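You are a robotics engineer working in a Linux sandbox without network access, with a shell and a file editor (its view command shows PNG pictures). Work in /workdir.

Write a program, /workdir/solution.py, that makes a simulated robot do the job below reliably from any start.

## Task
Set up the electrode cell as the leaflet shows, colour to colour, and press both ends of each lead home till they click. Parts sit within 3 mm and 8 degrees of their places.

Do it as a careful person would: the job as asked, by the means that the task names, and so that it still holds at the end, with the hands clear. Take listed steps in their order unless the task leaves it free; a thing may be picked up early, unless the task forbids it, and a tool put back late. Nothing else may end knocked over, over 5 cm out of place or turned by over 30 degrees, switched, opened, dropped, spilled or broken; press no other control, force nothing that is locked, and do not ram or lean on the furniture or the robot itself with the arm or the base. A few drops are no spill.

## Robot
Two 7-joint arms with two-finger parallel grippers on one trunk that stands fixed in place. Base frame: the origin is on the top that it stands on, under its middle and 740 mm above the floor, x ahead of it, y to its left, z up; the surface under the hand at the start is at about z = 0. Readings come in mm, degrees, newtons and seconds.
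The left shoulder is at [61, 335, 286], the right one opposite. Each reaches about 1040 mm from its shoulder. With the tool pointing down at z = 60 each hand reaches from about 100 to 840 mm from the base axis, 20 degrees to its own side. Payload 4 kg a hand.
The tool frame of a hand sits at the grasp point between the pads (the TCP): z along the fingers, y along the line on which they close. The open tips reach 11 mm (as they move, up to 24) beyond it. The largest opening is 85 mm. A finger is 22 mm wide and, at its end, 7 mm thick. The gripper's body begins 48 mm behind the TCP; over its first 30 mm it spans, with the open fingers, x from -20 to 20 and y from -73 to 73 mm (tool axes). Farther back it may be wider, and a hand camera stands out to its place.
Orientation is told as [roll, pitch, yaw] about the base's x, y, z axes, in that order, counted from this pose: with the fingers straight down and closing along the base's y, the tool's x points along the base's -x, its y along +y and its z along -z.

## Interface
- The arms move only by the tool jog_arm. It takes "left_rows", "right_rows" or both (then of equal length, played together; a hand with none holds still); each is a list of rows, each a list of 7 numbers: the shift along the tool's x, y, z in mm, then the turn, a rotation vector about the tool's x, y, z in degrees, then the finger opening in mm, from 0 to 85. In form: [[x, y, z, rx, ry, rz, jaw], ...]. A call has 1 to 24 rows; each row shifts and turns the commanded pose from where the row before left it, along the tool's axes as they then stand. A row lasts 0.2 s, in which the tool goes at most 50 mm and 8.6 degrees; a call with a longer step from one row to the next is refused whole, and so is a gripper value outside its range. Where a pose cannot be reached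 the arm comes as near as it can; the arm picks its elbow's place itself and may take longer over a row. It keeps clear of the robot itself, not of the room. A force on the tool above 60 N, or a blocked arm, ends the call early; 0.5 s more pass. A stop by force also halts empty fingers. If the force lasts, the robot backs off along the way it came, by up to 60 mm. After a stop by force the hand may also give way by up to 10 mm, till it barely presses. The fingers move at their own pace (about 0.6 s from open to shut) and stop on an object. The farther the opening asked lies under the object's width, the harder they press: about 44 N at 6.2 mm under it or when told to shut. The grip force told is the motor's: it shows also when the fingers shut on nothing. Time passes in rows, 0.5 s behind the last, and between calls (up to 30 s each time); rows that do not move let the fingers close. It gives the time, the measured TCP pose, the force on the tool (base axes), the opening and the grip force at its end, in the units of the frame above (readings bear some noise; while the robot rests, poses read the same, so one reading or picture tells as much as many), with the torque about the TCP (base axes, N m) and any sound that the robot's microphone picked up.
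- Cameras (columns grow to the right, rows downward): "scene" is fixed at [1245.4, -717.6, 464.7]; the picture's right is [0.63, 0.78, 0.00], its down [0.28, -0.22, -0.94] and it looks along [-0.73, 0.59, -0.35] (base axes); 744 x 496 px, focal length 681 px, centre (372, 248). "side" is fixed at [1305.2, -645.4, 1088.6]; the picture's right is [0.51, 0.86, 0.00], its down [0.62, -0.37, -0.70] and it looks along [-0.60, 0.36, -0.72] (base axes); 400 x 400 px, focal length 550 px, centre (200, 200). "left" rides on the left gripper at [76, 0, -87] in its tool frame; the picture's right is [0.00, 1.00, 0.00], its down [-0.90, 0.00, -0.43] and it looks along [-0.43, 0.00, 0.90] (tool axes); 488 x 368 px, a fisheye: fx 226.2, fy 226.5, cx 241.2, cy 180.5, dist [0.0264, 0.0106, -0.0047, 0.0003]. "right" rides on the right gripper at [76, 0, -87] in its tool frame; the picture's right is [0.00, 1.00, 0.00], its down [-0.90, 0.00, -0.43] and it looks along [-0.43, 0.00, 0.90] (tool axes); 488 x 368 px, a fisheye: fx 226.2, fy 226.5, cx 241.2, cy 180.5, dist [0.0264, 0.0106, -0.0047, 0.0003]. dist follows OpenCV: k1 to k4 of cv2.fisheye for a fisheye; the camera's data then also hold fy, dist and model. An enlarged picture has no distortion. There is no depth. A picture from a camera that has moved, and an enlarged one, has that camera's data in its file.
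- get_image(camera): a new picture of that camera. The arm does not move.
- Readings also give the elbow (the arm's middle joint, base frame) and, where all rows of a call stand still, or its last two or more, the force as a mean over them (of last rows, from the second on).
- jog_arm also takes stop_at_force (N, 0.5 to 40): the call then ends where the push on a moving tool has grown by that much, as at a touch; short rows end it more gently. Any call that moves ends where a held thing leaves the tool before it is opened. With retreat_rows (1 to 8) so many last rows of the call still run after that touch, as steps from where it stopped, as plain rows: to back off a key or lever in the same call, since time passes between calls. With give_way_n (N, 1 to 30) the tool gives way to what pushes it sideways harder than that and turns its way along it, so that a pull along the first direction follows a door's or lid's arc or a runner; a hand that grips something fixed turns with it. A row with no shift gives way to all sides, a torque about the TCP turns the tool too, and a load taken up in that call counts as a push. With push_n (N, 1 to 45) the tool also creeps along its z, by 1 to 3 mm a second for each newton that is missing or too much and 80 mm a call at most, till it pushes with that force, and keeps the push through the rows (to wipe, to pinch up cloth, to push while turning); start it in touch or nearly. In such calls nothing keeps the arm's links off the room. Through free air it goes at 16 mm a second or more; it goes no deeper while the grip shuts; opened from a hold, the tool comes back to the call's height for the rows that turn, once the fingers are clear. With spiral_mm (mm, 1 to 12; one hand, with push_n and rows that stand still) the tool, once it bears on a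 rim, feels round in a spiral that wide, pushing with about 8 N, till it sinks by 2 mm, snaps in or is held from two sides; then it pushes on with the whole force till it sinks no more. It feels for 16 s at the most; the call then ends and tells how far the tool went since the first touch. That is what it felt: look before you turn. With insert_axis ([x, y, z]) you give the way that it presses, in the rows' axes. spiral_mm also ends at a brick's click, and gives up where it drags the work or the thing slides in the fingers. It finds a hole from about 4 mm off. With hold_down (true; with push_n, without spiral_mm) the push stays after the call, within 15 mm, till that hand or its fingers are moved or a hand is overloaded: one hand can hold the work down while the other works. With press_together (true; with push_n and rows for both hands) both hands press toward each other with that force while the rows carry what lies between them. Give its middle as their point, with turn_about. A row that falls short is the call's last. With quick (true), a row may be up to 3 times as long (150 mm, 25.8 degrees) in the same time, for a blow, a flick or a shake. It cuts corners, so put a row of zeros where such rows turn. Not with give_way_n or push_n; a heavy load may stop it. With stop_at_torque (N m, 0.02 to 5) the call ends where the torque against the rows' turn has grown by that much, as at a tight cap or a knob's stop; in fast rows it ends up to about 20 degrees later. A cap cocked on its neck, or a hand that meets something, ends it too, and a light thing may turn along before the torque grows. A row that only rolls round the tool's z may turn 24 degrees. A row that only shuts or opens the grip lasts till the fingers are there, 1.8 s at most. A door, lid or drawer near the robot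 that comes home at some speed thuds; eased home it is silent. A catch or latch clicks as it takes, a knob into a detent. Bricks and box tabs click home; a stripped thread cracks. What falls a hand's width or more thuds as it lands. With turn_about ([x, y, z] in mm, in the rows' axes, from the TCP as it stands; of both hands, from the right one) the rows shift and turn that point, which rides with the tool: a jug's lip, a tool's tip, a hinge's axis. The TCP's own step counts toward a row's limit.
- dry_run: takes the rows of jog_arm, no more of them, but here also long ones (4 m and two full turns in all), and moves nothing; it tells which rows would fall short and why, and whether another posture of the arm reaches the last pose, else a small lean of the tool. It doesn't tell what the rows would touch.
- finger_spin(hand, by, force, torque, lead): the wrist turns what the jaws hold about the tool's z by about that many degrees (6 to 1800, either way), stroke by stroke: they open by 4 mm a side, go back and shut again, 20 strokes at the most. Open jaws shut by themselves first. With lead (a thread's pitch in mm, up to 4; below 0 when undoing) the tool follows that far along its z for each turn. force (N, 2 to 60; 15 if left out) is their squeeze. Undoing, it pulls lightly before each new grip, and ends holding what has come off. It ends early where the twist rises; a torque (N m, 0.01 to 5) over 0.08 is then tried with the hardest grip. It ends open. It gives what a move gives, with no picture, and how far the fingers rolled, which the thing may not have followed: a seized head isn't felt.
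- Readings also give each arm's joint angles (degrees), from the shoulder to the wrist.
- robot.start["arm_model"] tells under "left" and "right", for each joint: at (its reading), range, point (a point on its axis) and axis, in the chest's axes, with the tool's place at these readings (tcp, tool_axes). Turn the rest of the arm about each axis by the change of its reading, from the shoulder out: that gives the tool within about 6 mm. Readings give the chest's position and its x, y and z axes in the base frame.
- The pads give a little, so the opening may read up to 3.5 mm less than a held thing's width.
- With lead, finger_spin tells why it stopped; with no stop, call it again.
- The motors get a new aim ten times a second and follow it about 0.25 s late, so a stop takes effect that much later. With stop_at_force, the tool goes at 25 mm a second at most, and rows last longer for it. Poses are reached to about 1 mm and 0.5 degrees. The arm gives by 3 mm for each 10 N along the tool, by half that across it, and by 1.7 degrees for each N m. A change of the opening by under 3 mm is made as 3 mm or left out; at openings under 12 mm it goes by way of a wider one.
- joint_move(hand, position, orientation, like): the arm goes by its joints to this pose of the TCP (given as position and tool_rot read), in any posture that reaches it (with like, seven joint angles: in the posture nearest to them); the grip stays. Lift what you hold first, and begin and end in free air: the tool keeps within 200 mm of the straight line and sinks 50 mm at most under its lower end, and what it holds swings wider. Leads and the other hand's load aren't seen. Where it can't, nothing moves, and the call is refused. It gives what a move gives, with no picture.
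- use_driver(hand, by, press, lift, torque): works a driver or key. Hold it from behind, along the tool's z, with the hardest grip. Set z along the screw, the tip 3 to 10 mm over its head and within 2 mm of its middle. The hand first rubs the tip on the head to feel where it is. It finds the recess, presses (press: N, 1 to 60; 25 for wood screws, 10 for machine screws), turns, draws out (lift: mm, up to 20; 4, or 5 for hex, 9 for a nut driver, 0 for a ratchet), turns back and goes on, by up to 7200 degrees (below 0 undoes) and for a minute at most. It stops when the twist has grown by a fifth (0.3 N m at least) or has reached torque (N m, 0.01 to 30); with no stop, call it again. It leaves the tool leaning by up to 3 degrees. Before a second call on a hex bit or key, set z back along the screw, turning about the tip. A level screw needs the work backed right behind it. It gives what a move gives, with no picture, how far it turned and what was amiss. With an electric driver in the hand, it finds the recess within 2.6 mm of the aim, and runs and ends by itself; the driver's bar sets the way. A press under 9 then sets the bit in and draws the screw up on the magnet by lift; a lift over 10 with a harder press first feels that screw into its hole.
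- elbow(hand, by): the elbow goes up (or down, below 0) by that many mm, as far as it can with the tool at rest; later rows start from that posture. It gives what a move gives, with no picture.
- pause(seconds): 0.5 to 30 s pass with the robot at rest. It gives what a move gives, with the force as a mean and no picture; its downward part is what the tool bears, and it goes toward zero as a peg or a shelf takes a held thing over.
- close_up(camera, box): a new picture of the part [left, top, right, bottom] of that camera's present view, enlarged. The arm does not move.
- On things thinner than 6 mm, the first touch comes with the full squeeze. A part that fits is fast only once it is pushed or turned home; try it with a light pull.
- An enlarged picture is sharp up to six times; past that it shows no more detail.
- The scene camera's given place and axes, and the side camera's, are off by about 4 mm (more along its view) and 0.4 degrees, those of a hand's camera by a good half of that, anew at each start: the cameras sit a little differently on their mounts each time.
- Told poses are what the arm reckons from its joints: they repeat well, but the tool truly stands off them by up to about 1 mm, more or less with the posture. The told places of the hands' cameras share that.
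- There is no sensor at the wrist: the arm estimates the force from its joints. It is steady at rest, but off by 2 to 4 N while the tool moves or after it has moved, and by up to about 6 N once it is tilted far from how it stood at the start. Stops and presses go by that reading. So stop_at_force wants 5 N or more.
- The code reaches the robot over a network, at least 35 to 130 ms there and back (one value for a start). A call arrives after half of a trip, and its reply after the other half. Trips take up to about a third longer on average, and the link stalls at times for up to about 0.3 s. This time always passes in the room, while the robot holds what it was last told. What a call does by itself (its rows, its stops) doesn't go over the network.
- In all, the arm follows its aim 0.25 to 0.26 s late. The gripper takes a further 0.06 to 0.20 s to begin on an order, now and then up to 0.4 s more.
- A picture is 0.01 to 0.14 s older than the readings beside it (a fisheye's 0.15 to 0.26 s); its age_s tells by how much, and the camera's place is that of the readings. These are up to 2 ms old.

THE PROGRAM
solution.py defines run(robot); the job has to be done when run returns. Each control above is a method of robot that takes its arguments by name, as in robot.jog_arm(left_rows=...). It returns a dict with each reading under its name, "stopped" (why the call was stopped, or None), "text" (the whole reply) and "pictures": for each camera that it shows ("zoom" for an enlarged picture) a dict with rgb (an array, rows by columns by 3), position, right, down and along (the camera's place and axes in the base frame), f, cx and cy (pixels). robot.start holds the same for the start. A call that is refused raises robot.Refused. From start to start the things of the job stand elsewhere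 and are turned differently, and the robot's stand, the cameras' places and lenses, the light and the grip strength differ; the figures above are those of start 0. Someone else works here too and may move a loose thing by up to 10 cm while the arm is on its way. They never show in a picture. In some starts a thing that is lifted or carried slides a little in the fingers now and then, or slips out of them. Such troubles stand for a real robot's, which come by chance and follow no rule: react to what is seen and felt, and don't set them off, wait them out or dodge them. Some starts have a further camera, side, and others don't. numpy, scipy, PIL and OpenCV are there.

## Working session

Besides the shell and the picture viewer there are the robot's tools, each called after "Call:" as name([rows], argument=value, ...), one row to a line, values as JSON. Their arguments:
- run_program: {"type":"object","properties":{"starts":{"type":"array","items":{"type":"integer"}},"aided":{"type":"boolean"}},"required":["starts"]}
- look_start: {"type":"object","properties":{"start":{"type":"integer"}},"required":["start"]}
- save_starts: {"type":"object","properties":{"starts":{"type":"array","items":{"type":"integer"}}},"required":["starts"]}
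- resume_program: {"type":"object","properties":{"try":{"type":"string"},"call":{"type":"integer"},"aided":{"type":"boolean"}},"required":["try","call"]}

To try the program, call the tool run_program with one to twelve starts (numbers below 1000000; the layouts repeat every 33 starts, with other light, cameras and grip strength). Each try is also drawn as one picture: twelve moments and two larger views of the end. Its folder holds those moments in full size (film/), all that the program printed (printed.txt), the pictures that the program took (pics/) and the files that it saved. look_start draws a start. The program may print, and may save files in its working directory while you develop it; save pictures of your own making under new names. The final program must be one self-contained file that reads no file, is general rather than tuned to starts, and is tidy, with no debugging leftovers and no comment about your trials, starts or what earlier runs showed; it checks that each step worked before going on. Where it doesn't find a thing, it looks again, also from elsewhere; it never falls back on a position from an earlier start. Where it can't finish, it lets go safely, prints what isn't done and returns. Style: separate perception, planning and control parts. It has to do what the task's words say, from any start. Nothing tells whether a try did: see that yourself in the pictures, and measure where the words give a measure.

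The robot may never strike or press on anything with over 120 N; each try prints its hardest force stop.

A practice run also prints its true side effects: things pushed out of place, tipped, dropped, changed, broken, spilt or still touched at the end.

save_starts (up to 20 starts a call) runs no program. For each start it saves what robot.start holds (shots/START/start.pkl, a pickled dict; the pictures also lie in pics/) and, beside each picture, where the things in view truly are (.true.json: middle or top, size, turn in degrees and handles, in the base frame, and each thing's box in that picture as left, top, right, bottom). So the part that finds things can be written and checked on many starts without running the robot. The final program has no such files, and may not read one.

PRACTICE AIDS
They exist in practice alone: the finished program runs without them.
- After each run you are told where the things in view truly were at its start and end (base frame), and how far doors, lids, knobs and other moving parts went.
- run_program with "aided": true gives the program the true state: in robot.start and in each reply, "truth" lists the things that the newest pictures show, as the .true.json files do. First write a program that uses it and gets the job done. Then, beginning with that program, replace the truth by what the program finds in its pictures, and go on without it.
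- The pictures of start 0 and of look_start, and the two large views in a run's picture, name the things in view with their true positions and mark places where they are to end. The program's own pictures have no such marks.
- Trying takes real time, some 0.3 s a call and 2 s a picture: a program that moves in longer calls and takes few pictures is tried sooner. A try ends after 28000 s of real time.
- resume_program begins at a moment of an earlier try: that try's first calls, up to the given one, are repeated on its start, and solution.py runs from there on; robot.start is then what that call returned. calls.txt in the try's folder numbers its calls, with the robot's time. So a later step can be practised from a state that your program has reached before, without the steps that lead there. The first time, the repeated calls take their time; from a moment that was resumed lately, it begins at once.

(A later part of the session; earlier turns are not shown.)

```bash
cd /workdir; cat src/g_observer.py; cat src/f_hand.py
```

```text
FINE = (3.0, 2.2, 1.6, 1.2, 1.0)        # how far from an outline its edge is sought, in each round of a close fit
IN_PADS = (1.5, 0.5, 0.7, 0.4, 2, 1)    # how far a part may be from where it was gripped


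class Sighting:
    """Pictures of a held end of a lead and its seat, each moved so that it shows the seat where that is believed to be."""

    def __init__(self, scene, name, part, fingers):
        sort, host = sort_of(name), SEATS[name][0]
        self.host_model = [RINGS[colour_of(name)]] if sort == "plug" else KINDS[host].model
        self.host_pose, self.target = scene.poses[host], carry(scene.seat(name), (HANDLING[sort].mouth + 14) * Z)
        self.marks = carry(part, KINDS[name].model[0][0]), carry(self.host_pose, self.host_model[0][0])
        self.screen, self.body = fingers + scene.solids(scene.seated - {host}), placed(part, KINDS[name].solids)
        self.views = []

    def add(self, view):
        """Use a view if it shows both; tells how far it was moved."""
        view.screen = self.screen + self.body
        found, share = fit(self.host_model, [view], self.host_pose, (3, 3, 3, 0.01, 0.01, 0.01), (7.0, 5.0, 4.0, *FINE), count=80)
        view.screen = self.screen
        if share < 0.4 or view.shows(self.marks[0]).mean() < 0.3:
            return np.zeros(3)
        view.move(origin(self.host_pose - found))
        self.views.append(view)
        return origin(self.host_pose - found)

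    def likeness(self, ways):
        """How nearly the least like of the views runs along each of these ways."""
        return np.min([abs(ways @ unit(view.eye - self.target)) for view in self.views] or [np.zeros(len(ways))], 0)

    def is_crossed(self):
        return bool(self.views) and self.likeness(unit([view.eye - self.target for view in self.views])).min() < 0.8

    def dislike(self, ways):
        """How little a further view from each of these ways would add."""
        eyes = self.target + 270 * ways[:, None]
        return 6 * self.likeness(ways) ** 2 + 8 * sum(Obstacles(self.screen).hides(m + 0 * eyes, eyes).mean(1) for m in self.marks)


class Observer:
    """Takes a hand's camera where it is needed, and keeps the scene up to date."""

    TILES = ((520, 140), (180, 140), (860, 140), (700, -110))       # ahead, and toward the open side

    def __init__(self, hand, scene):
        self.hand, self.scene, self.scene_camera = hand, scene, SceneCamera(hand.link)
        self.calibrated, self.end_views = False, []

    def stand_over(self, target, distance, steepness, **wishes):
        hand, world = self.hand, self.scene.obstacles()
        for scale in (1.0, 1.35, 1.8):
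            for tool, posture in plan_view(hand.arm, world, hand.joints, target, distance * scale, steepness, **wishes):
                if hand.travel(world, [tool], posture, self.scene.cruise()):
                    return
        raise Trouble("there is no place to look from")

    def look(self, target, radius, distance=200.0, steepness=(75, 90, 60, 45), **wishes):
        self.stand_over(target, distance, steepness, **wishes)
        return self.hand.picture(target, radius)

    def survey(self, steepness=(90, 75, 60)):
        """Pictures of the whole table."""
        views = []
        for x, y in self.TILES:
            target = np.array([x, y * self.scene.open_side, 0.0])
            with suppress(Trouble):
                self.stand_over(target, 520, steepness, spare=340)
                if not self.scene.poses and not views:
                    self.hand.cast = self.hand.link.colour_cast(self.hand.name)
                views.append(self.hand.picture(target, 290))
        return views

    def calibrate(self):
        """Learn the camera's true place by rolling the hand over the ring."""
        hand, world, series = self.hand, self.scene.obstacles(), []
        ring = self.scene.poses["potentiostat"] @ pose(RING + 11 * Z)
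        hand.grip(30)
        for height in (250, 95):
            tools = pose(origin(ring) + height * Z, DOWN @ turn(Z, np.arange(0, 360, 15)))
            postures, cost = hand.arm.best_postures(tools[:, None], world)
            cost += 3 * abs(postures[:, 6])
            for i in cheapest(cost)[:3]:
                if hand.travel(world, [tools[i]], postures[i]):
                    series.append([sighting for roll in (-110, 0, 110) for sighting in self.spot_ring(ring, tools[i] @ spin(Z, roll))])
                    break
        if max(map(len, series), default=0) < 2:
            raise Trouble("the ring doesn't show from above")
        hand.correction, self.calibrated = calibrate(series, ring[2, 3]), True

    def spot_ring(self, ring, tool):
        """The hand's pose and the place at which its camera sees the top of the ring from there, if it does."""
        model = [(corners - RING - 11 * Z, look) for corners, look in KINDS["potentiostat"].model[:2]]
        self.hand.go(tool)
        views, spread, steps = [self.hand.picture(origin(ring), 55)], (5, 5, 5, 0.3, 0.3, 0.01), np.arange(-14, 15, 7)
        T, share = fit(model, views, best_fit(model, views, ring @ pose(block(steps, steps, [0])), spread, 7)[0], spread, FINE)
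        return [(self.hand.pose, origin(T))] if share > 0.45 else []

    def align_scene_camera(self):
        """Move the scene camera so that it sees the potentiostat where the hand's camera does."""
        camera, T = self.scene_camera, self.scene.poses["potentiostat"]
        view = camera.picture(carry(T, [70, -30, 60]), 110)
        guesses = T @ pose(block([-8, 0, 8], [0], [-8, 0, 8]))
        found, share = best_fit(FRONT, [view], guesses, (6, 6, 6, 0.01, 0.01, 0.01), 10)
        if share > 0.25:
            camera.correction = pose(origin(T - found)) @ camera.correction

    def sketch(self, names, views, area=TABLE):
        """Note roughly where these things are."""
        for name in names:
            self.scene.poses.pop(name, None)
        for name in names:
            for T in self.candidates(name, views, area)[:1]:
                self.scene.note(name, T)

    def candidates(self, name, views, area=TABLE):
        """Where the views may show a thing, best first, but not where another is known to be."""
        rivals = [middle(other, T) for other, T in self.scene.poses.items()
                  if other != name and name != "holder"
                  and (other in self.scene.seated or "electrode" in other or other in ("potentiostat", "lid"))]
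        found = [T for T, share in self.scene.search(name, views, area)
                 if share > 0.6 * KINDS[name].enough and all(norm(middle(name, T) - rival) > 14 for rival in rivals)]
        plugs = [self.scene.poses[other] for other in PLUGS if other in self.scene.poses and name in CONNECTORS]
        return sorted(found, key=lambda T: any(gap(T, other)[0] < 18 for other in plugs))     # a plug passes for a connector

    def inspect(self, name, T, sides=1):
        """Look closely where a thing may be, from so many sides if it doesn't show. If it is there,
        measure its pose from two sides and note it."""
        kind, seen = self.scene.kinds[name], []
        distance, spare = max(200.0, 2.6 * kind.size), min(kind.size + 5, 60)
        for _ in range(sides + 1):
            target = middle(name, T)
            views = [self.look(target, kind.size + 25, distance, avoid=seen, spare=spare)]
            found, share = max([fit(kind.model, views, T, self.freedom(name, T), (5.0, 4.0, *FINE)),
                                *self.scene.search(name, views, around(target, kind.size + 30), 3)], key=lambda one: one[1])
            if share > 0.8 * kind.enough:
                T = found
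                if norm(middle(name, T) - target) < 20:
                    break
            else:
                seen.append(views[0].eye - target)
                if len(seen) == sides:
                    return False
        views.append(self.look(middle(name, T), kind.size + 20, distance, (65, 80, 50), avoid=[views[0].eye - target], spare=spare))
        T = fit(kind.model, views, T, self.freedom(name, T), (5.0, 4.0, *FINE))[0]
        play = ((1, 1, 0.3, 0.2, 0.2, 0.5), FINE[1:]) if self.calibrated else ((6, 6, 3, 0.5, 0.5, 1), (12, 10, 8, 6, 5, 4, *FINE))
        share = np.mean([fit(kind.model, [view], T, *play)[1] for view in views])
        if share > kind.enough:
            self.scene.note(name, T)
        return share > kind.enough

    def look_round(self, place, count, steepness=(60, 75, 45), **wishes):
        """Wide views of a place from so many sides, as far as the hand gets there; the first of three is steep."""
        views, bulky = [], self.scene.solids(["potentiostat", "holder", "leaflet", "glass", "lid"])
        for slopes in ((75, 90, 60, 45), steepness, steepness)[-count:]:
            with suppress(Trouble):
                views.append(self.look(place, 110, 250, slopes, avoid=[view.eye - place for view in views], spare=30, **wishes))
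                views[-1].screen = bulky + placed(self.hand.pose, [FINGERS])
        return views

    def inspect_end(self, name, place):
        """Look round a place and note the cables there; and the end of a lead, if it is there."""
        scene, colour = self.scene, colour_of(name)
        for _ in range(2):
            self.end_views = self.look_round(place, 3)
            if len(self.end_views) < 2:
                return False
            scene.cables = {lead: coloured_places(lead, self.end_views) for lead in LEADS}
            if name not in scene.find_ends(colour, self.end_views):
                return False
            place, aimed_at = origin(scene.poses[name]), place
            if norm(place - aimed_at) < 45:
                break
        T = scene.poses[name]
        if name in CONNECTORS and abs(bore_vote(T, colour, self.end_views)) < 0.9:
            self.end_views += self.look_round(place, 1, (45, 60), dislike=lambda ways: 20 * (1 - abs(ways @ axis(T, 2))))
            scene.find_ends(colour, self.end_views)
        return True

    def inspect_cord(self, name):
        """Follow the cable from the end that was inspected last."""
        farther_on = self.scene.cord(name, self.end_views).places[20]
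        return self.scene.cord(name, self.end_views + self.look_round(farther_on, 2))

    @staticmethod
    def freedom(name, T):
        """How far a rough pose may be off: what stands keeps its height and stays upright."""
        return (3, 3, 3, 8, 8, 8) if abs(T[2, 2]) < 0.99 else (3, 3, 0.7, 0.2, 0.2, 4)

    def clues(self, name):
        """Where a thing may be, and from how many sides to look there: where it was last seen, then
        round there, then all over the table."""
        scene = self.scene
        if name in scene.poses:
            last = scene.poses[name]
            yield last, 1
            scene.lose(name, origin(last))
        if name in scene.hints:
            place = scene.hints.pop(name)
            nearby = self.look(place, 190, 380, (90, 75, 60), spare=150)
            yield from zip(self.candidates(name, [nearby], around(place, 220)), (2, 1, 1))
            if sort_of(name) in TAILS:
                yield pose(place), 1
        for steepness in ((90, 75, 60), (60, 75, 45)):
            yield from zip(self.candidates(name, self.survey(steepness)), (3, 2, 1, 1))

    def locate(self, name):
        tried = []
        for T, sides in self.clues(name):
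            with suppress(Trouble):
                if sort_of(name) not in TAILS:
                    if self.inspect(name, T, sides):
                        return
                elif sum(norm(origin(T) - place) < 30 for place in tried) < (1 if sides < 3 else 2):
                    tried.append(origin(T))
                    if self.inspect_end(name, origin(T)):
                        return
        raise Beyond(f"the {name} isn't found")

    def locate_glass(self):
        """The glass looks quite different if it has fallen over; its ends then differ only by the thickness of its floor."""
        scene, kinds, hints = self.scene, [KINDS["glass"], FALLEN_GLASS], dict(self.scene.hints)
        for kind in kinds if is_upright(scene.poses.get("glass", pose())) else kinds[::-1]:
            scene.kinds["glass"], scene.hints = kind, dict(hints)
            with suppress(Trouble):
                self.locate("glass")
                break
        else:
            raise Trouble("the glass isn't found")
        T = scene.poses["glass"]
        if kind is FALLEN_GLASS:
            views = [self.look(carry(T, end * Z) + 30 * Z, 40, 170, (90, 75, 60), dislike=lambda ways: 30 * abs(ways @ axis(T, 2)))
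                     for end in (0, 60)]
            fits = [fit(kind.model, views, guess, (3, 3, 1, 2, 2, 2), (4.0, *FINE)) for guess in (T, T @ pose(60 * Z, turn(X, 180)))]
            scene.note("glass", max(fits, key=lambda found: found[1])[0])

    def refine(self, name, target=None, radius=None):
        """Correct a thing's pose by a picture from where the hand is; tells whether it shows there."""
        kind, T = self.scene.kinds[name], self.scene.poses[name]
        view = self.hand.picture(middle(name, T) if target is None else target, radius or kind.size + 10)
        spread = (1.5, 1.5, 0.3, 0.3, 0.3, 2)
        T, share = fit(kind.model, [view], T, spread, FINE)
        if share > 0.6 * kind.enough:
            self.scene.note(name, T)
        return share > 0.6 * kind.enough

    def find_sockets(self):
        """Correct the potentiostat's pose by a look at its front."""
        T, seen = self.scene.poses["potentiostat"], []
        target = carry(T, [SOCKETS["red"], -60, 48])
        for _ in range(3):
            view = self.look(target, 95, 250, (45, 60), avoid=seen, spare=60,
                             dislike=lambda ways: (angle(ways, Z - 1.5 * axis(T, 1)) / 25) ** 2)
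            guesses = T @ pose(block([0], [-5, 5, 15], [0]))
            found, share = best_fit(FRONT, [view], guesses, (5, 5, 0.3, 0.05, 0.05, 3), 8)
            if share > 0.35:
                return self.scene.note("potentiostat", found)
            seen.append(view.eye - target)
        self.locate("potentiostat")

    def look_into_glass(self):
        """Note where the glass in the ring is, and the magnet in it; tells which of them are there."""
        scene, seat = self.scene, self.scene.seat("glass")
        view = self.look(origin(seat), 48, 200, (90, 80), spare=80)
        glass, share = fit(GLASS_FLOOR, [view], seat, (1, 1, 1, 0.1, 0.1, 0.01), FINE)
        if share < 0.3 or gap(glass, seat)[0] > 4:
            return []
        scene.note("glass", pose(origin(glass) * [1, 1, 0] + seat[2, 3] * Z, seat[:3, :3]))
        places = scene.seat("magnet") @ pose(block([-10, 0, 10], [-10, 0, 10], [0]))
        flat, on_rim = (rest.attitude for rest in KINDS["magnet"].rests)
        on_rim = (places[:, None] @ spin(Z, np.arange(0, 180, 45)) @ on_rim).reshape(-1, 4, 4)
        magnet, share = max((best_fit(MAGNET_IN_GLASS, [view], guesses, (5, 5, 0.1, 0.01, 0.01, 20), 7)
                             for guesses in (places @ flat, on_rim)), key=lambda found: found[1])
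        if share < 0.42:
            return ["glass"]
        scene.note("magnet", magnet)
        return ["glass", "magnet"]

    def side_views(self, target):
        """A picture of a place on the cell from the side, moved so that it shows the lid where that is; none if it doesn't show."""
        view, lid = self.scene_camera.picture(target - 30 * Z, 65), self.scene.poses["lid"]
        found, share = fit(KINDS["lid"].model, [view], lid, (3, 3, 3, 0.01, 0.01, 0.01), (5.0, 4.0, *FINE))
        view.move(origin(lid - found))
        return [view] if share > 0.25 else []

    def check(self, name):
        """Look, from several sides if need be, whether a part is in its seat, and note its pose if so."""
        if name in ("glass", "magnet"):
            return name in self.look_into_glass()
        kind, seat, sort, seen = KINDS[name], self.scene.seat(name), sort_of(name), []
        if sort == "connector" and name in self.scene.poses and is_upright(self.scene.poses[name]):
            seat = pose(origin(seat), frame(axis(seat, 2), axis(self.scene.poses[name], 0)))
        target, model = middle(name, seat), kind.model[:2] if sort == "plug" else kind.model
        spread, leeway = ((3, 3, 2, 3, 3, 0.01), 8) if sort == "connector" else ((1.5, 1.5, 1.5, 2, 2, 2), 3.5)
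        guesses = seat @ pose(block([0], [0], {"plug": [0, 4, 8], "connector": [0, 6, 12, 18]}.get(sort, [0])))     # an end may stand proud
        for _ in range(3):
            view = self.look(target, kind.size + 15, 200, (60, 75, 45), avoid=seen, spare=min(kind.size, 40))
            views = [view, *self.side_views(target)] if sort == "connector" else [view]
            T, share = max((fit(model, views, guess, spread, (5.0, 4.0, *FINE), seat[:3, :3]) for guess in guesses),
                           key=lambda found: found[1])
            if share > 0.75 * kind.enough and gap(T, guesses)[0].min() < leeway and gap(T, seat)[1] < 8:
                self.scene.note(name, T)
                return True
            seen.append(view.eye - target)
        return False

    def in_hand(self, name, held):
        """How a part lies in the tool frame, as it is seen between the fingers."""
        kind, tool = KINDS[name], self.hand.pose
        view = self.hand.picture(middle(name, tool @ held), kind.size + 15)
        if sort_of(name) == "electrode":
            self.refine("lid", origin(self.scene.seat(name)) - 14 * Z, 45)
        return invert(tool) @ fit(kind.model, [view], tool @ held, IN_PADS, FINE, tool[:3, :3])[0]

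    def sight(self, name, held, helper):
        """How the end of a lead lies in the tool frame, going by where pictures from several sides show it against
        its seat. The cable may have swung it in the fingers."""
        hand, model, tool, seen = self.hand, KINDS[name].model, self.hand.pose, []
        part = tool @ held
        sighting = Sighting(self.scene, name, part, placed(tool, finger_solids(hand.opening)))
        own_view, views = hand.picture(sighting.target, 45), sighting.views
        moved = sighting.add(own_view)
        if name in CONNECTORS and bore_vote(fit(model, [own_view], part, IN_PADS, FINE)[0], colour_of(name), [own_view]) < -1.4:
            raise Trouble(f"the {name} is upside down")
        sighting.add(self.scene_camera.picture(sighting.target, 45))
        while name in CONNECTORS and not sighting.is_crossed() and len(seen) < 3:
            view = helper.look(sighting.target, avoid=seen, dislike=sighting.dislike)
            if view is None:
                break
            seen.append(view.eye - sighting.target)
            sighting.add(view)
        if not sighting.is_crossed() and own_view not in views:
            views.append(own_view)
        if not sighting.is_crossed():
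            return invert(tool) @ fit(model, views, shifted(part, moved), IN_PADS, FINE, tool[:3, :3])[0]
        near, share = fit(model, views, part, (2.5, 2, 2.5, 1, 6, 1), (4.0, *FINE), tool[:3, :3])
        x, z, swing = grid([-4, 4], [-4, 4], [-36, -18, 0, 18, 36])
        pads = tool @ pose((tip_reach(hand.opening) - 5) * Z)
        guesses = pads @ pose(np.c_[x, 0 * x, z], turn(Y, swing)) @ invert(pads) @ part
        swung, swung_share = best_fit(model, views, guesses, (3, 2, 3, 1, 10, 1), 4, tool[:3, :3])
        return invert(tool) @ (swung if swung_share > 1.4 * share + 0.08 else near)


# ======================================================================================
# Control
# ======================================================================================

class Link:
    """The robot, with its newest reply and readings, and a count of the clicks that it heard."""

    def __init__(self, robot):
        self.robot, self.reply, self.readings, self.clicks = robot, robot.start, dict(robot.start), 0

    def call(self, control, **arguments):
        try:
            self.reply = getattr(self.robot, control)(**arguments)
        except self.robot.Refused as refusal:
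            raise Trouble(f"{control} was refused: {refusal}") from None
        self.readings.update(self.reply)
        self.clicks += bool(re.search(r"heard:.*(snap|click)", self.reply["text"]))
        return self.reply

    def colour_cast(self, camera):
        return colour_cast(self.call("get_image", camera=camera)["pictures"][camera]["rgb"])

    def close_up(self, camera, place, radius):
        """An enlarged picture of a ball round a place, which is given in the camera's frame."""
        lens = self.robot.start["pictures"][camera]
        half, size = lens["f"] * np.arctan(radius / norm(place)), np.array(lens["rgb"].shape[1::-1])
        spot = np.clip(project(place, *optics(lens)), min(half, 60), size - min(half, 60))
        corners = np.r_[np.maximum(spot - half, 0), np.minimum(spot + half, size)]
        return self.call("close_up", camera=camera, box=[int(round(c)) for c in corners])["pictures"]["zoom"]


class SceneCamera:
    """The fixed camera, which sees from the side what a hand's camera sees from above."""

    def __init__(self, link):
        self.link, self.told = link, camera_pose(link.robot.start["pictures"]["scene"])
        self.correction, self.cast = np.eye(4), link.colour_cast("scene")

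    def picture(self, target, radius):
        picture = self.link.close_up("scene", carry(invert(self.correction @ self.told), target), radius)
        return View(picture, self.correction, self.cast)


class Hand:
    """One arm with its gripper and camera."""

    def __init__(self, link, name):
        start = link.robot.start
        self.link, self.name = link, name
        self.arm = Arm(start["arm_model"][name], pose(start["chest position"], np.array(start["chest axes"]).T))
        self.correction = np.eye(4)     # from the camera's told place to its true one
        self.cast = np.ones(3)
        self.aim = self.pose            # the commanded pose
        self.jaw = min(self.opening, 85.0)
        self.load = None                # spheres round what is held

    def reading(self, what):
        return self.link.readings[f"{self.name}_{what}"]

    @property
    def pose(self):
        R = Rotation.from_euler("xyz", self.reading("tool_rot"), degrees=True).as_matrix()
        return pose(self.reading("position"), R @ DOWN)

    @property
    def joints(self):
        return np.radians(self.reading("joint angles"))

    @property
    def opening(self):
        return self.reading("opening")

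    @property
    def force(self):
        return np.array(self.reading("force"))

    def spheres(self):
        return hand_spheres(self.opening, self.load)

    def solids(self, closely=False):
        """This arm as an obstacle for the other."""
        tool, points, _ = self.arm.forward(self.joints)
        limbs = [post(a - 50 * unit(b - a), b + 50 * unit(b - a), 60) for a, b in (points[[1, 3]], points[[3, 5]])]
        fingers = [box([-22, 22], [-76, 76], [-110, -20]), *finger_solids(self.opening)] if closely else [
            box([-22, 22], [-76, 76], [-110, 25])]
        return limbs + placed(tool, [post(-360 * Z, -100 * Z, 60), box([-62, 106], [-28, 28], [-140, -75]), *fingers])

    def jog(self, rows, **options):
        rows = [[float(v) for v in row] + [float(self.jaw)] for row in rows]
        return self.link.call("jog_arm", **{f"{self.name}_rows": rows}, **options)

    def follow(self, path, **options):
        """Go through these poses; tells whether the arm got to the last one."""
        for first in range(0, len(path), 24):
            poses = np.array([self.aim, *path[first:first + 24]])
            steps = invert(poses[:-1]) @ poses[1:]
            reply = self.jog(np.c_[origin(steps), rotvec(steps[:, :3, :3])], **options)
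            if reply["stopped"] or "out of reach" in reply["text"]:
                self.aim = self.pose
                if "on the row's line" in reply["text"]:
                    line = np.concatenate([straight(a, b, 0.2) for a, b in zip(poses, poses[1:])])
                    nearest, way = line[norm(origin(line - self.pose)).argmin()], unit(origin(poses[-1] - poses[0]))
                    self.aim = shifted(nearest, way * (origin(self.pose - nearest) @ way))
                return False
            self.aim = poses[-1]
        return True

    def go(self, goal, step=45.0, **options):
        return self.follow(straight(self.aim, goal, step), **options)

    def feel(self, goal, step=2.5, force=6.0):
        """Go slowly till the tool touches something; tells whether it got there untouched."""
        return self.go(goal, step, stop_at_force=force)

    def line_up(self, goal, way, distances):
        """Come along a line to these distances before a goal. The arm lags behind its aim, steadily
        while it keeps its way: gives the aim that takes the tool to the goal."""
        aim = goal
        for distance in distances:
            if not self.feel(shifted(aim, -distance * way), 5):
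                raise Trouble("something is in the hand's way")
            aim = self.aim @ invert(self.pose) @ goal
        return aim

    def seek(self, way):
        """Feel round, pressing lightly, for the hole whose rim the load bears on."""
        self.jog(np.zeros((2, 6)), push_n=8, spiral_mm=4, insert_axis=(way @ self.pose[:3, :3]).tolist())
        self.aim = self.pose

    def press(self, goal, way, idle, limit, step=2.0):
        """Push on step by step till it clicks, or the force has grown from the idle one by the limit, or the tool
        is at the goal, or the load slips. Tells whether the limit was reached."""
        clicks, narrowest = self.link.clicks, self.opening - 1.5
        for _ in range(40):
            push = (idle - self.force) @ way
            if self.link.clicks > clicks or push > limit or origin(self.pose - goal) @ way > 0 or self.opening < narrowest:
                break
            sideways = self.force - idle + way * push
            self.go(shifted(self.aim, step * way + unit(sideways) * np.clip(norm(sideways) / 8 - 0.4, 0, 0.8)))
        return push > limit

    def hold_down(self, force):
        self.jog(np.zeros((2, 6)), push_n=force, hold_down=True)
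        self.aim = self.pose

    def ease(self, way):
        """Take back the part of the aim that only presses along this way."""
        self.go(shifted(self.aim, way * min(origin(self.pose - self.aim) @ way, 0)))

    def rest(self, seconds=0.5):
        self.link.call("pause", seconds=seconds)

    def grip(self, jaw):
        self.jaw = float(np.clip(jaw, 0, 85))
        self.jog([np.zeros(6)])

    def joint_move(self, goal, posture):
        angles = Rotation.from_matrix(goal[:3, :3] @ DOWN).as_euler("xyz", degrees=True)
        reply = self.link.call("joint_move", hand=self.name, position=origin(goal).tolist(),
                               orientation=angles.tolist(), like=np.degrees(posture).tolist())
        arrived = not reply["stopped"] and max(gap(self.pose, goal)) < 6
        self.aim = goal if arrived else self.pose
        return arrived

    def travel(self, world, stations, posture, cruise=0.0):
        """Go clear of everything to the first of the stations; tells whether there was a way."""
        if max(gap(self.aim, self.pose)) > 2.5:
            self.aim = self.pose
        for _ in range(3):
            start = self.aim
            for legs in plan_route(self.arm, world, self.spheres(), start, self.joints, stations, posture, cruise):
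                try:
                    if all(self.follow(T) if like is None else self.joint_move(T, like) for T, like in legs):
                        return True
                except Trouble:
                    pass
                if self.link.reply["stopped"]:
                    raise Trouble("the arm was stopped on its way")
                if gap(start, self.aim)[0] > 0:
                    break
            else:
                if not self.get_free(world):
                    break
        return False

    def get_free(self, world):
        """Leave a tight place, or a strained posture; tells whether the hand went anywhere."""
        if world.room(self.aim, self.spheres()) < 12:
            return self.feel(shifted(self.aim, 60 * Z), 5, 10)
        escape = plan_escape(self.arm, world, self.spheres(), self.joints)
        with suppress(Trouble):
            return escape is not None and self.joint_move(*escape)
        return False

    def view(self, picture):
        return View(picture, self.pose @ self.correction @ invert(self.pose), self.cast)

    def picture(self, target, radius):
        """An enlarged picture of a ball round the target."""
        self.rest()
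        return self.view(self.link.close_up(self.name, carry(invert(self.pose @ CAMERA), target), radius))
```

```bash
cd /workdir; cat src/c_things.py
```

```text
# ---- The things of the job. Each has a frame whose z points up as it stands, or back as it goes in ----

LEADS = ("blue", "green", "red")
CONNECTORS, PLUGS = ([f"{colour} {end}" for colour in LEADS] for end in ("connector", "plug"))
HOLES = {"yellow": (-13.4, 13.4), "blue": (13.4, 13.4), "red": (13.4, -13.4), "green": (-13.4, -13.4)}
SOCKETS = {"green": 28.0, "red": 70.0, "blue": 112.0}
RACK = {"red": -60.0, "yellow": -20.0, "green": 20.0, "blue": 60.0}
RING = np.array([-75.0, 0, 35])         # the middle of the ring's floor on the potentiostat
TAILS = {"connector": [17.0, 0, 4.7], "plug": [0.0, 0, 23]}           # where the cable leaves each end of a lead
CABLE = 340.0                           # how far apart those ends may be taken
TABLE = ((-60.0, 1100.0), (-420.0, 420.0))

# Where each part belongs, in the order of the leaflet: on which thing, and how in that thing's frame.
SEATS = {
    "glass": ("potentiostat", pose(RING)),
    "magnet": ("glass", pose([0, 0, 4])),
    "lid": ("potentiostat", pose(RING + 52 * Z)),
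    **{f"{colour} electrode": ("lid", pose([x, y, 36])) for colour, (x, y) in HOLES.items()},
    **{f"{colour} connector": (f"{colour} electrode", pose([0, 0, 24.5])) for colour in LEADS},
    **{f"{colour} plug": ("potentiostat", pose([SOCKETS[colour], -74.3, 48], turn(X, 90))) for colour in LEADS},
}


class Rest(NamedTuple):
    """One way in which a thing may rest, and the round mark by which it is spotted then."""
    attitude: np.ndarray                # its pose, with the mark straight above the origin
    height: float                       # of the mark
    look: str
    radius: float
    inner: float = 0.0                  # of a mark that is a ring
    turns: int = 1                      # how many headings to try
    reach: float = 6.0
    spread: tuple = (4, 4, 1, 0.3, 0.3, 15)


class Kind(NamedTuple):
    model: list
    solids: list                        # its body first
    rests: list
    size: float                         # radius of a ball that holds it
    enough: float = 0.42                # the share of its outline that shows it beyond doubt
    patience: int = 1                   # how many times more marks to try for a faint thing


def lying(colour, radius):
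    return Rest(pose(radius * Z, turn(Y, 90)), radius, colour, 8, turns=8, spread=(5, 5, 2, 8, 8, 25))


def electrode(colour):
    radius, look, top = (2.6, "light", 26) if colour == "yellow" else (1.7, "yellow", 24)
    return Kind([(rod(-14 * Z, 14 * Z, 5.9), colour), (rod(14 * Z, top * Z, radius), look)],
                [post(-14 * Z, 14 * Z, 6), post(-58 * Z, -14 * Z, 3), post(14 * Z, top * Z, radius)],
                [Rest(pose(68 * Z), 72, colour, 7, spread=(4, 4, 1.5, 1, 1, 0.01)), lying(colour, 6)], 30)


def holder(colours):
    """The holder with these electrodes in it."""
    heads = [(rod([RACK[c], 0, 54], [RACK[c], 0, 82], 5.9), c) for c in colours]
    return Kind([(block([-82, 82], [-20.5, 20.5], [54]), "light"), *heads],
                [box([-83, 83], [-22, 22], [0, 55]), box([-89, 89], [-36, 36], [0, 10])],
                [Rest(pose(-RACK[c] * X), 72, c, 7, 0, 30, 10, (5, 5, 1, 0.1, 0.1, 8)) for c in colours[:2]], 100, 0.3)


def connector(colour):
    return Kind([(rod(-10.5 * Z, 10.5 * Z, 7.5), colour)],
                [post(-10.5 * Z, 10.5 * Z, 7.5), post([7, 0, 4.7], [17, 0, 4.7], 2.4)],
                [lying(colour, 7.5), Rest(pose(10.5 * Z), 12, colour, 8, spread=(4, 4, 2, 5, 5, 0.01))], 20)


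def plug(colour):
    return Kind([(rod(-14 * Z, 14 * Z, 6), colour), (rod(14 * Z, 23 * Z, 3.6, 2.3), colour),
                 (rod(-27.5 * Z, -14 * Z, 1.7), "light")],
                [post(-14 * Z, 14 * Z, 6), post(-28 * Z, -14 * Z, 1.8), post(14 * Z, 24 * Z, 3)], [lying(colour, 6)], 30)


KINDS = {
    "potentiostat": Kind(
        [(rod(RING, RING + 11 * Z, 34.3), "dark"), (disc(RING + 11 * Z, 28.5), "pale"),
         (block([-139.4, 30], [-59.7, 59.7], [35]), "light"), (block([0, 139.4], [-59.7, 59.7], [83.5]), "light")],
        [box([-140, 140], [-60, 60], [0, 35]), box([0, 140], [-60.5, 60], [0, 84]), post(RING, RING + 11 * Z, 34.5),
         post([-75, 45, 35], [-75, 45, 111], 4)],
        [Rest(pose([75, 0, 0]), 46, "dark", 34.3, 28.5, 24, 20, (6, 6, 0.3, 0.05, 0.05, 10))], 160),
    "leaflet": Kind(
        [(np.array([[x, y, z] for x in (-210, 210) for y, z in ((-96, 2), (56, 263))], float), "light")],
        [(pose([0, -20, 132], turn(X, -30.2)), np.array([214, 8, 156]), False), box([-214, 214], [-50, 100], [0, 70]),
         box([-214, 214], [10, 100], [0, 180])],
        [], 260),
    "holder": holder(list(HOLES)),
    "glass": Kind(
        [(disc(60 * Z, 28), "pale"), (disc(60 * Z, 25), "dim")], [post(0 * Z, 60 * Z, 28)],
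        [Rest(pose(), 60, "pale", 28.3, 24.7, reach=4, spread=(4, 4, 1, 0.3, 0.3, 0.01))], 45),
    "magnet": Kind(
        [(np.r_[rod(1 * Z, 10 * Z, 9.5), rod(0 * Z, 11 * Z, 8.4)], "light")], [post(0 * Z, 11 * Z, 9.5)],
        [Rest(pose(), 8, "light", 10, spread=(4, 4, 1, 0.3, 0.3, 0.01)),
         Rest(pose([-5.5, 0, 9.5], turn(Y, 90)), 12, "light", 9, turns=7, spread=(4, 4, 1, 0.3, 0.3, 20))], 15, 0.6),
    "lid": Kind(
        [(rod(8 * Z, 22 * Z, 30), "light"), *((block([4.7 * s, 9.4 * s], [28, 52.7], [14, 22]), "light") for s in (-1, 1)),
         *((disc([x, y, 22], 9), colour) for colour, (x, y) in HOLES.items())],
        [post(0 * Z, 22 * Z, 30), box([-10, 10], [25, 53], [13, 22])],
        [Rest(pose(), 20, "light", 30, turns=12, reach=8)], 55),
    **{f"{colour} electrode": electrode(colour) for colour in HOLES},
    **{f"{colour} connector": connector(colour) for colour in LEADS},
    **{f"{colour} plug": plug(colour) for colour in LEADS},
}
FALLEN_GLASS = KINDS["glass"]._replace(
    model=[(rod(0 * Z, 60 * Z, 28), "pale"), (disc(4 * Z, 25), "dim"), (disc(60 * Z, 25), "dim")], enough=0.28, patience=4,
    rests=[Rest(pose([-30, 0, 28], turn(Y, 90)), 28, "pale", 30, turns=12, reach=8, spread=(4, 4, 1, 2, 2, 15))])
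RINGS = {colour: (disc([x, -60.5, 48], 11.2, Y), colour) for colour, x in SOCKETS.items()}
FRONT = [*RINGS.values(), KINDS["potentiostat"].model[-1]]
GLASS_FLOOR = [(disc(4 * Z, 25), "dim")]
MAGNET_IN_GLASS = [(KINDS["magnet"].model[0][0], "pale")]


def beside(body, view, places):
    """Which of these places a view shows clear of a connector's body."""
    free = np.ones(view.size[::-1], np.uint8)
    cv2.fillConvexPoly(free, cv2.convexHull(np.int32(view.project(carry(body, rod(-11 * Z, 11 * Z, 8))))), 0)
    x, y = np.moveaxis(np.clip(view.project(places), 0, view.size - 1).astype(int), -1, 0)
    return free[y, x]


def stub_scores(body, colour, views, stubs):
    """How well the views bear out a cable, from -1 to 1, on each of these rows of places beside a connector's body."""
    cables = [sum((1 + (lead == colour)) * view.sample(LOOKS[lead][0], stubs) for lead in LEADS) for view in views]
    return (np.array([beside(body, view, stubs) for view in views]) * (np.array(cables) - 1)).mean((0, 2))


def threaded_end(body, colour, views):
    """A kinked cable may run out through its connector's bore. If so: by how much to flip the body for that to be its lower end."""
    flip, roll, slant = grid([0, 180], np.arange(0, 360, 45), [90, 78, 66, 54])
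    stubs = carry(body @ spin(X, flip), -8 * Z - np.arange(4.0, 14)[:, None] * heading(roll, slant)[:, None])
    shown = np.array([beside(body, view, stubs) for view in views]) * (stubs[..., 2] > 0)
    bare = 1 - np.array([view.sample(LOOKS[colour][0], stubs) for view in views])
    score = (shown * (1 - 3 * bare)).sum((0, 2)) / (shown.sum((0, 2)) + 4)
    return [flip[score.argmax()]] if score.max() > 0.55 else []


def bore_vote(body, colour, views):
    """How clearly the views show a hole in a connector's lower end or none in its upper one; below 0 if it is the reverse."""
    bearing, radius = grid(np.arange(0, 360, 20), [0.8, 1.6, 2.4, 3.0, 4.6, 5.6])
    vote, rim = 0.0, radius > 4
    for view in views:
        facing = unit(view.eye - origin(body)) @ axis(body, 2)
        places = carry(body, heading(bearing) * radius[:, None] + block([-1, 0, 1], [-1, 0, 1], [np.copysign(10.5, facing)])[:, None])
        shade = np.log(view.sample(0, places) + 5)
        depth = np.max(np.percentile(shade[:, rim], 12, axis=1) - np.percentile(shade[:, ~rim], 20, axis=1))
        if np.median(view.sample(LOOKS[colour][0], places[:, rim]) * view.shows(places[:, rim])) > 0.7:
            vote -= np.interp(facing, [-0.55, -0.35, 0.35, 0.55], [-1, 0, 0, 1]) * np.clip(10 * depth - 0.8, -1, 2)
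    return vote


def find_tail(body, colour, views, flips):
    """Turn a connector's body so that its tail is where the views show one. Also tells how much
    better that is than a tail at the other end."""
    flip, roll = grid(flips, np.arange(0, 360, 6))
    poses = body @ spin(X, flip) @ spin(Z, roll)
    along, around = grid(np.arange(-9.0, 2), np.arange(0, 360, 45))
    score = stub_scores(body, colour, views, carry(poses, TAILS["connector"] + along[:, None] * X + 1.2 * heading(around)[:, [2, 0, 1]]))
    best = score.argmax()
    return poses[best], score[best] - 1.3 * score[flip != flip[best]].max(initial=0)


def is_wedged(body, colour, views):
    """Whether a cable leaves its connector on two opposite sides: it is then folded back and jammed in the body."""
    roll, station, slant = grid(np.arange(0, 360, 10), np.arange(-9.0, 10, 2), [-30, 0, 30])
    roots = 7.5 * heading(roll) + station[:, None] * Z
    score = stub_scores(body, colour, views, carry(body, roots[:, None] + np.arange(1.5, 11)[:, None] * heading(roll, slant)[:, None]))
    return score[angle(heading(roll), heading(roll[score.argmax()])) > 120].max() > 0.12


def find_leaflet(views, open_side):
    """The leaflet is too large for one view: try it everywhere along the wall, against all of them."""
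    x, y, yaw = grid(np.arange(150, 960, 24), np.arange(60, 380, 20), np.arange(-42, 43, 7))
    guesses = pose(np.c_[x, -open_side * y, 0 * x], turn(Z, yaw + 90 + 90 * open_side))
    model = KINDS["leaflet"].model
    places, outward, _ = outline(model, np.array([0, -500, 420]), 32)
    score = 0
    for view in views:
        inside, outside = (carry(guesses, places + side * outward) for side in (-18, 18))
        step = np.log((view.sample(0, inside) + 15) / (view.sample(0, outside) + 15))
        score = score + (np.tanh(2 * step) * view.shows(inside) * view.shows(outside)).sum(1)
    return best_fit(model, views, guesses[np.argsort(score)[-3:]], (15, 15, 1, 0.1, 0.1, 5), 25)


def sort_of(name):
    return name.split()[-1]


def colour_of(name):
    return name.split()[0]


def ends_of(colour):
    return [f"{colour} plug", f"{colour} connector"]


def other_end(name):
    return next(end for end in ends_of(colour_of(name)) if end != name)


def middle(name, T):
    return carry(T, KINDS[name].model[0][0].mean(0))


def is_upright(T):
    return abs(T[2, 2]) > 0.7


def mark(names, name, belongs):
    (names.add if belongs else names.discard)(name)


def around(place, reach):
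    return [(place[i] - reach, place[i] + reach) for i in (0, 1)]


class Scene:
    """Where the things are believed to be."""

    def __init__(self, open_side):
        self.open_side, self.kinds, self.poses = open_side, dict(KINDS), {}
        self.seated, self.racked = set(), list(HOLES)
        self.hints = {}                 # where to look first for things whose pose isn't known
        self.doubtful = set()           # ends of leads that are too covered to tell how they lie
        self.wedged = set()             # connectors that are jammed on a tight fold of their cable
        self.threaded = set()           # connectors whose cable runs out through the bore
        self.lifted = set()             # colours of the leads that have hung free, and so can't be wedged
        self.cables = {}                # by colour, places on the leads round the end that was inspected last
        self.other_arm = []
        self.laid = []                  # names of parts and the poses that they were moved to
        self.misses = []                # tool poses at which taking a part, or putting it in, went wrong
        self.fixed = [post([60, y, 0], [60, y, 335], 52) for y in (-330, 330)]          # the robot's own columns
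        self.fixed += [post(0 * Z, 150 * Z, 75), post(0 * Z, 1000 * Z, 30), box([-430, -230], [-999, 999], [0, 1500]),
                       box([-999, 2000], sorted([-420 * open_side, -620 * open_side]), [0, 1500])]      # and the walls

    def solids(self, names):
        return [solid for name in names if name in self.poses for solid in placed(self.poses[name], KINDS[name].solids)]

    def obstacles(self, without=(), floor=0.0, other_arm=True):
        unknown = [] if "leaflet" in self.poses else [box([150, 1150], [-600, 600], [0, 270])]
        things = self.solids(name for name in self.poses
                             if name not in without and (name in self.seated or sort_of(name) not in TAILS))
        return Obstacles(self.fixed + self.other_arm * other_arm + unknown + things, floor)

    def tethered(self, name, hang=0.0, without=()):
        """The obstacles for a hand that holds a part, or holds its cable so far from it."""
        world = self.obstacles(without)
        if sort_of(name) in TAILS and other_end(name) in self.seated:
            world.leash = origin(self.poses[other_end(name)]), CABLE - hang
        return world

    def cruise(self):
        """The height above which no cable hangs."""
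        return 175.0 if any(sort_of(name) == "connector" for name in self.seated) else 0.0

    def ground(self, name):
        """The height of what a thing stands on."""
        line = self.poses[name][:3, 3] * [1, 1, 0] + np.arange(0.5, self.poses[name][2, 3] + 2)[:, None] * Z
        return float((Obstacles(self.solids(["potentiostat", "holder"])).distance(line) < 0).sum())

    def note(self, name, T):
        """Put a thing down as being at this pose; what it carries goes along."""
        for part in self.seated:
            if SEATS[part][0] == name:
                self.note(part, T @ invert(self.poses[name]) @ self.poses[part])
        self.poses[name] = T
        if name == "holder":
            self.poses.update({f"{colour} electrode": T @ pose([RACK[colour], 0, 68]) for colour in self.racked})

    def lose(self, name, place):
        if name not in ("potentiostat", "holder"):        # those stay in the way till they are found
            self.poses.pop(name, None)
        self.hints[name] = place * [1, 1, 0]

    def unrack(self, name):
        self.racked = [colour for colour in self.racked if f"{colour} electrode" != name]
        self.kinds["holder"] = holder(self.racked)

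    def seat(self, name):
        host, seat = SEATS[name]
        return self.poses[host] @ seat

    def standout(self, name):
        """How far an end of a lead was seen to stand out of its seat."""
        return max((invert(self.seat(name)) @ self.poses[name])[2, 3], 0)

    def is_proud(self, name):
        return self.standout(name) > (3.5 if name in PLUGS else 2.5)

    def stubs(self):
        """The first stretch of cable of each connector that is on, where that is still straight."""
        return Obstacles([solid for name in self.seated.intersection(CONNECTORS)
                          for solid in placed(self.poses[name], [post(TAILS["connector"], TAILS["connector"] + 21 * X, 2)])], -np.inf)

    def strands(self, name):
        """Places on the leads that may get in the way as this part is taken, with the costs of snagging them and of
        touching them. The least tug at a cable that hangs from the cell pulls the lid off."""
        if sort_of(name) not in TAILS:
            return []
        own, touch = self.cables[colour_of(name)], 12 if self.wedged else 1
        apart, thick = Obstacles(self.solids([name]), -np.inf).distance(own[:, :3]), own[:, 3] > 3.6
        arch = ~thick & (apart > 0.5) & (apart < 16) & (own[:, 2] > 5) & self.is_overlaid(name)
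        return [(own[arch], 1.5, 10), (own[~thick & ~arch & (apart > 7)], 1.5, touch), (own[thick & (apart > 7)], 14, touch),
                *((self.cables[colour], 60 if f"{colour} connector" in self.seated else 14, touch)
                  for colour in LEADS if colour != colour_of(name))]

    def is_overlaid(self, name):
        """Whether a kinked cable runs from a connector's tail back over its body."""
        if name not in CONNECTORS:
            return False
        own = self.cables[colour_of(name)]
        x, y, z = carry(invert(self.poses[name]), own[:, :3]).T
        return ((x < -8) & (np.hypot(x, y) < 20) & (abs(z) < 12) & (own[:, 2] > 5) & (own[:, 3] < 3.6)).sum() > 1

    def cord(self, name, views):
        """How the cable runs from an end of a lead."""
        tails = self.poses[name][None]
        if sort_of(name) == "connector" and name in self.doubtful:
            flip, roll = grid([0, 180], np.arange(0, 360, 15))
            tails = tails @ spin(X, flip) @ spin(Z, roll)
        return trace_cable(colour_of(name), views, Obstacles(self.solids(["potentiostat", name])),
                           carry(tails, TAILS[sort_of(name)]), axis(tails, 2 if sort_of(name) == "plug" else 0))

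    def find_ends(self, colour, views):
        """Note the loose ends of a lead that are among the places on it; gives their names."""
        loose, found = [name for name in ends_of(colour) if name not in self.seated], {}
        seats = Obstacles([solid for name in (*ends_of(colour), f"{colour} electrode")
                           for solid in placed(self.seat(name), KINDS[name].solids)], -np.inf)
        thick = self.cables[colour]
        thick = thick[(thick[:, 3] > 3.6) & (seats.distance(thick[:, :3]) > 6)]
        attitudes = frame(np.r_[heading(*grid(np.arange(0, 360, 45), [0, -40, 40])), [Z, -Z]], [0.3, 0.5, 0.1])
        for _ in range(3):
            if len(thick):
                near = norm(thick[:, :3] - thick[thick[:, 3].argmax(), :3]) < 25
                guesses, thick = pose(thick[near, :3].mean(0), attitudes), thick[~near]
                fits = {name: best_fit(KINDS[name].model, views, guesses, (4, 4, 4, 20, 20, 20), 6) for name in loose}
                name = max(loose, key=lambda name: fits[name][1])
                if fits[name][1] > found.get(name, 0.3):
                    self.poses[name], found[name] = fits[name]
        for name, share in found.items():
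            margin = np.inf
            if sort_of(name) == "connector":
                vote = bore_vote(self.poses[name], colour, views)
                ends = [0, 180] if abs(vote) < 0.7 else [180 * (vote < 0)]
                flips = [flip for flip in threaded_end(self.poses[name], colour, views) if flip in ends or abs(vote) < 1.4]
                self.poses[name], margin = find_tail(self.poses[name], colour, views, flips or ends)
                mark(self.threaded, name, flips)
                mark(self.wedged, name, colour not in self.lifted and is_wedged(self.poses[name], colour, views))
            mark(self.doubtful, name, margin < 0.08 or share < KINDS[name].enough)
        return list(found)

    def search(self, name, views, area=TABLE, most=4):
        """Where in the views a thing may be, as (pose, share of its outline seen), best first."""
        kind, found = self.kinds[name], []
        others = [other for other in self.poses if other != name]
        screens = Obstacles(self.fixed + self.solids(other for other in others if other in self.seated
                                                     or other == "leaflet" or "electrode" in other and name != "holder"))
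        supports = Obstacles(self.solids(other for other in others if other in ("potentiostat", "holder")))
        for rest in kind.rests:
            marks = [(*spot, view) for view in views for spot in spots(view, rest.look, rest.height, rest.radius, rest.inner, area)]
            tried = 0
            for _, place, view in sorted(marks, key=lambda one: -one[0]):
                ray = np.linspace(place, view.eye, 200)
                if tried == most * kind.patience or screens.distance(ray[6:], 5).min() < 2:
                    continue
                inside = np.flatnonzero(supports.distance(ray - rest.height * Z + Z, 5) < 0) if rest.height < 30 else []
                if len(inside) and supports.distance(ray, 5).min() < 0:         # it lies on top of something
                    if name == "glass":                                         # but that would roll off
                        continue
                    place = ray[inside[-1]]
                guesses = pose(place - rest.height * Z, turn(Z, np.arange(rest.turns) * 360 / rest.turns)) @ rest.attitude
                found.append(best_fit(kind.model, [view], guesses, rest.spread, rest.reach))
                tried += 1
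        found.sort(key=lambda one: -one[1])
        return [(T, share) for i, (T, share) in enumerate(found)
                if all(norm(origin(T) - origin(better)) > 12 for better, _ in found[:i])]
```

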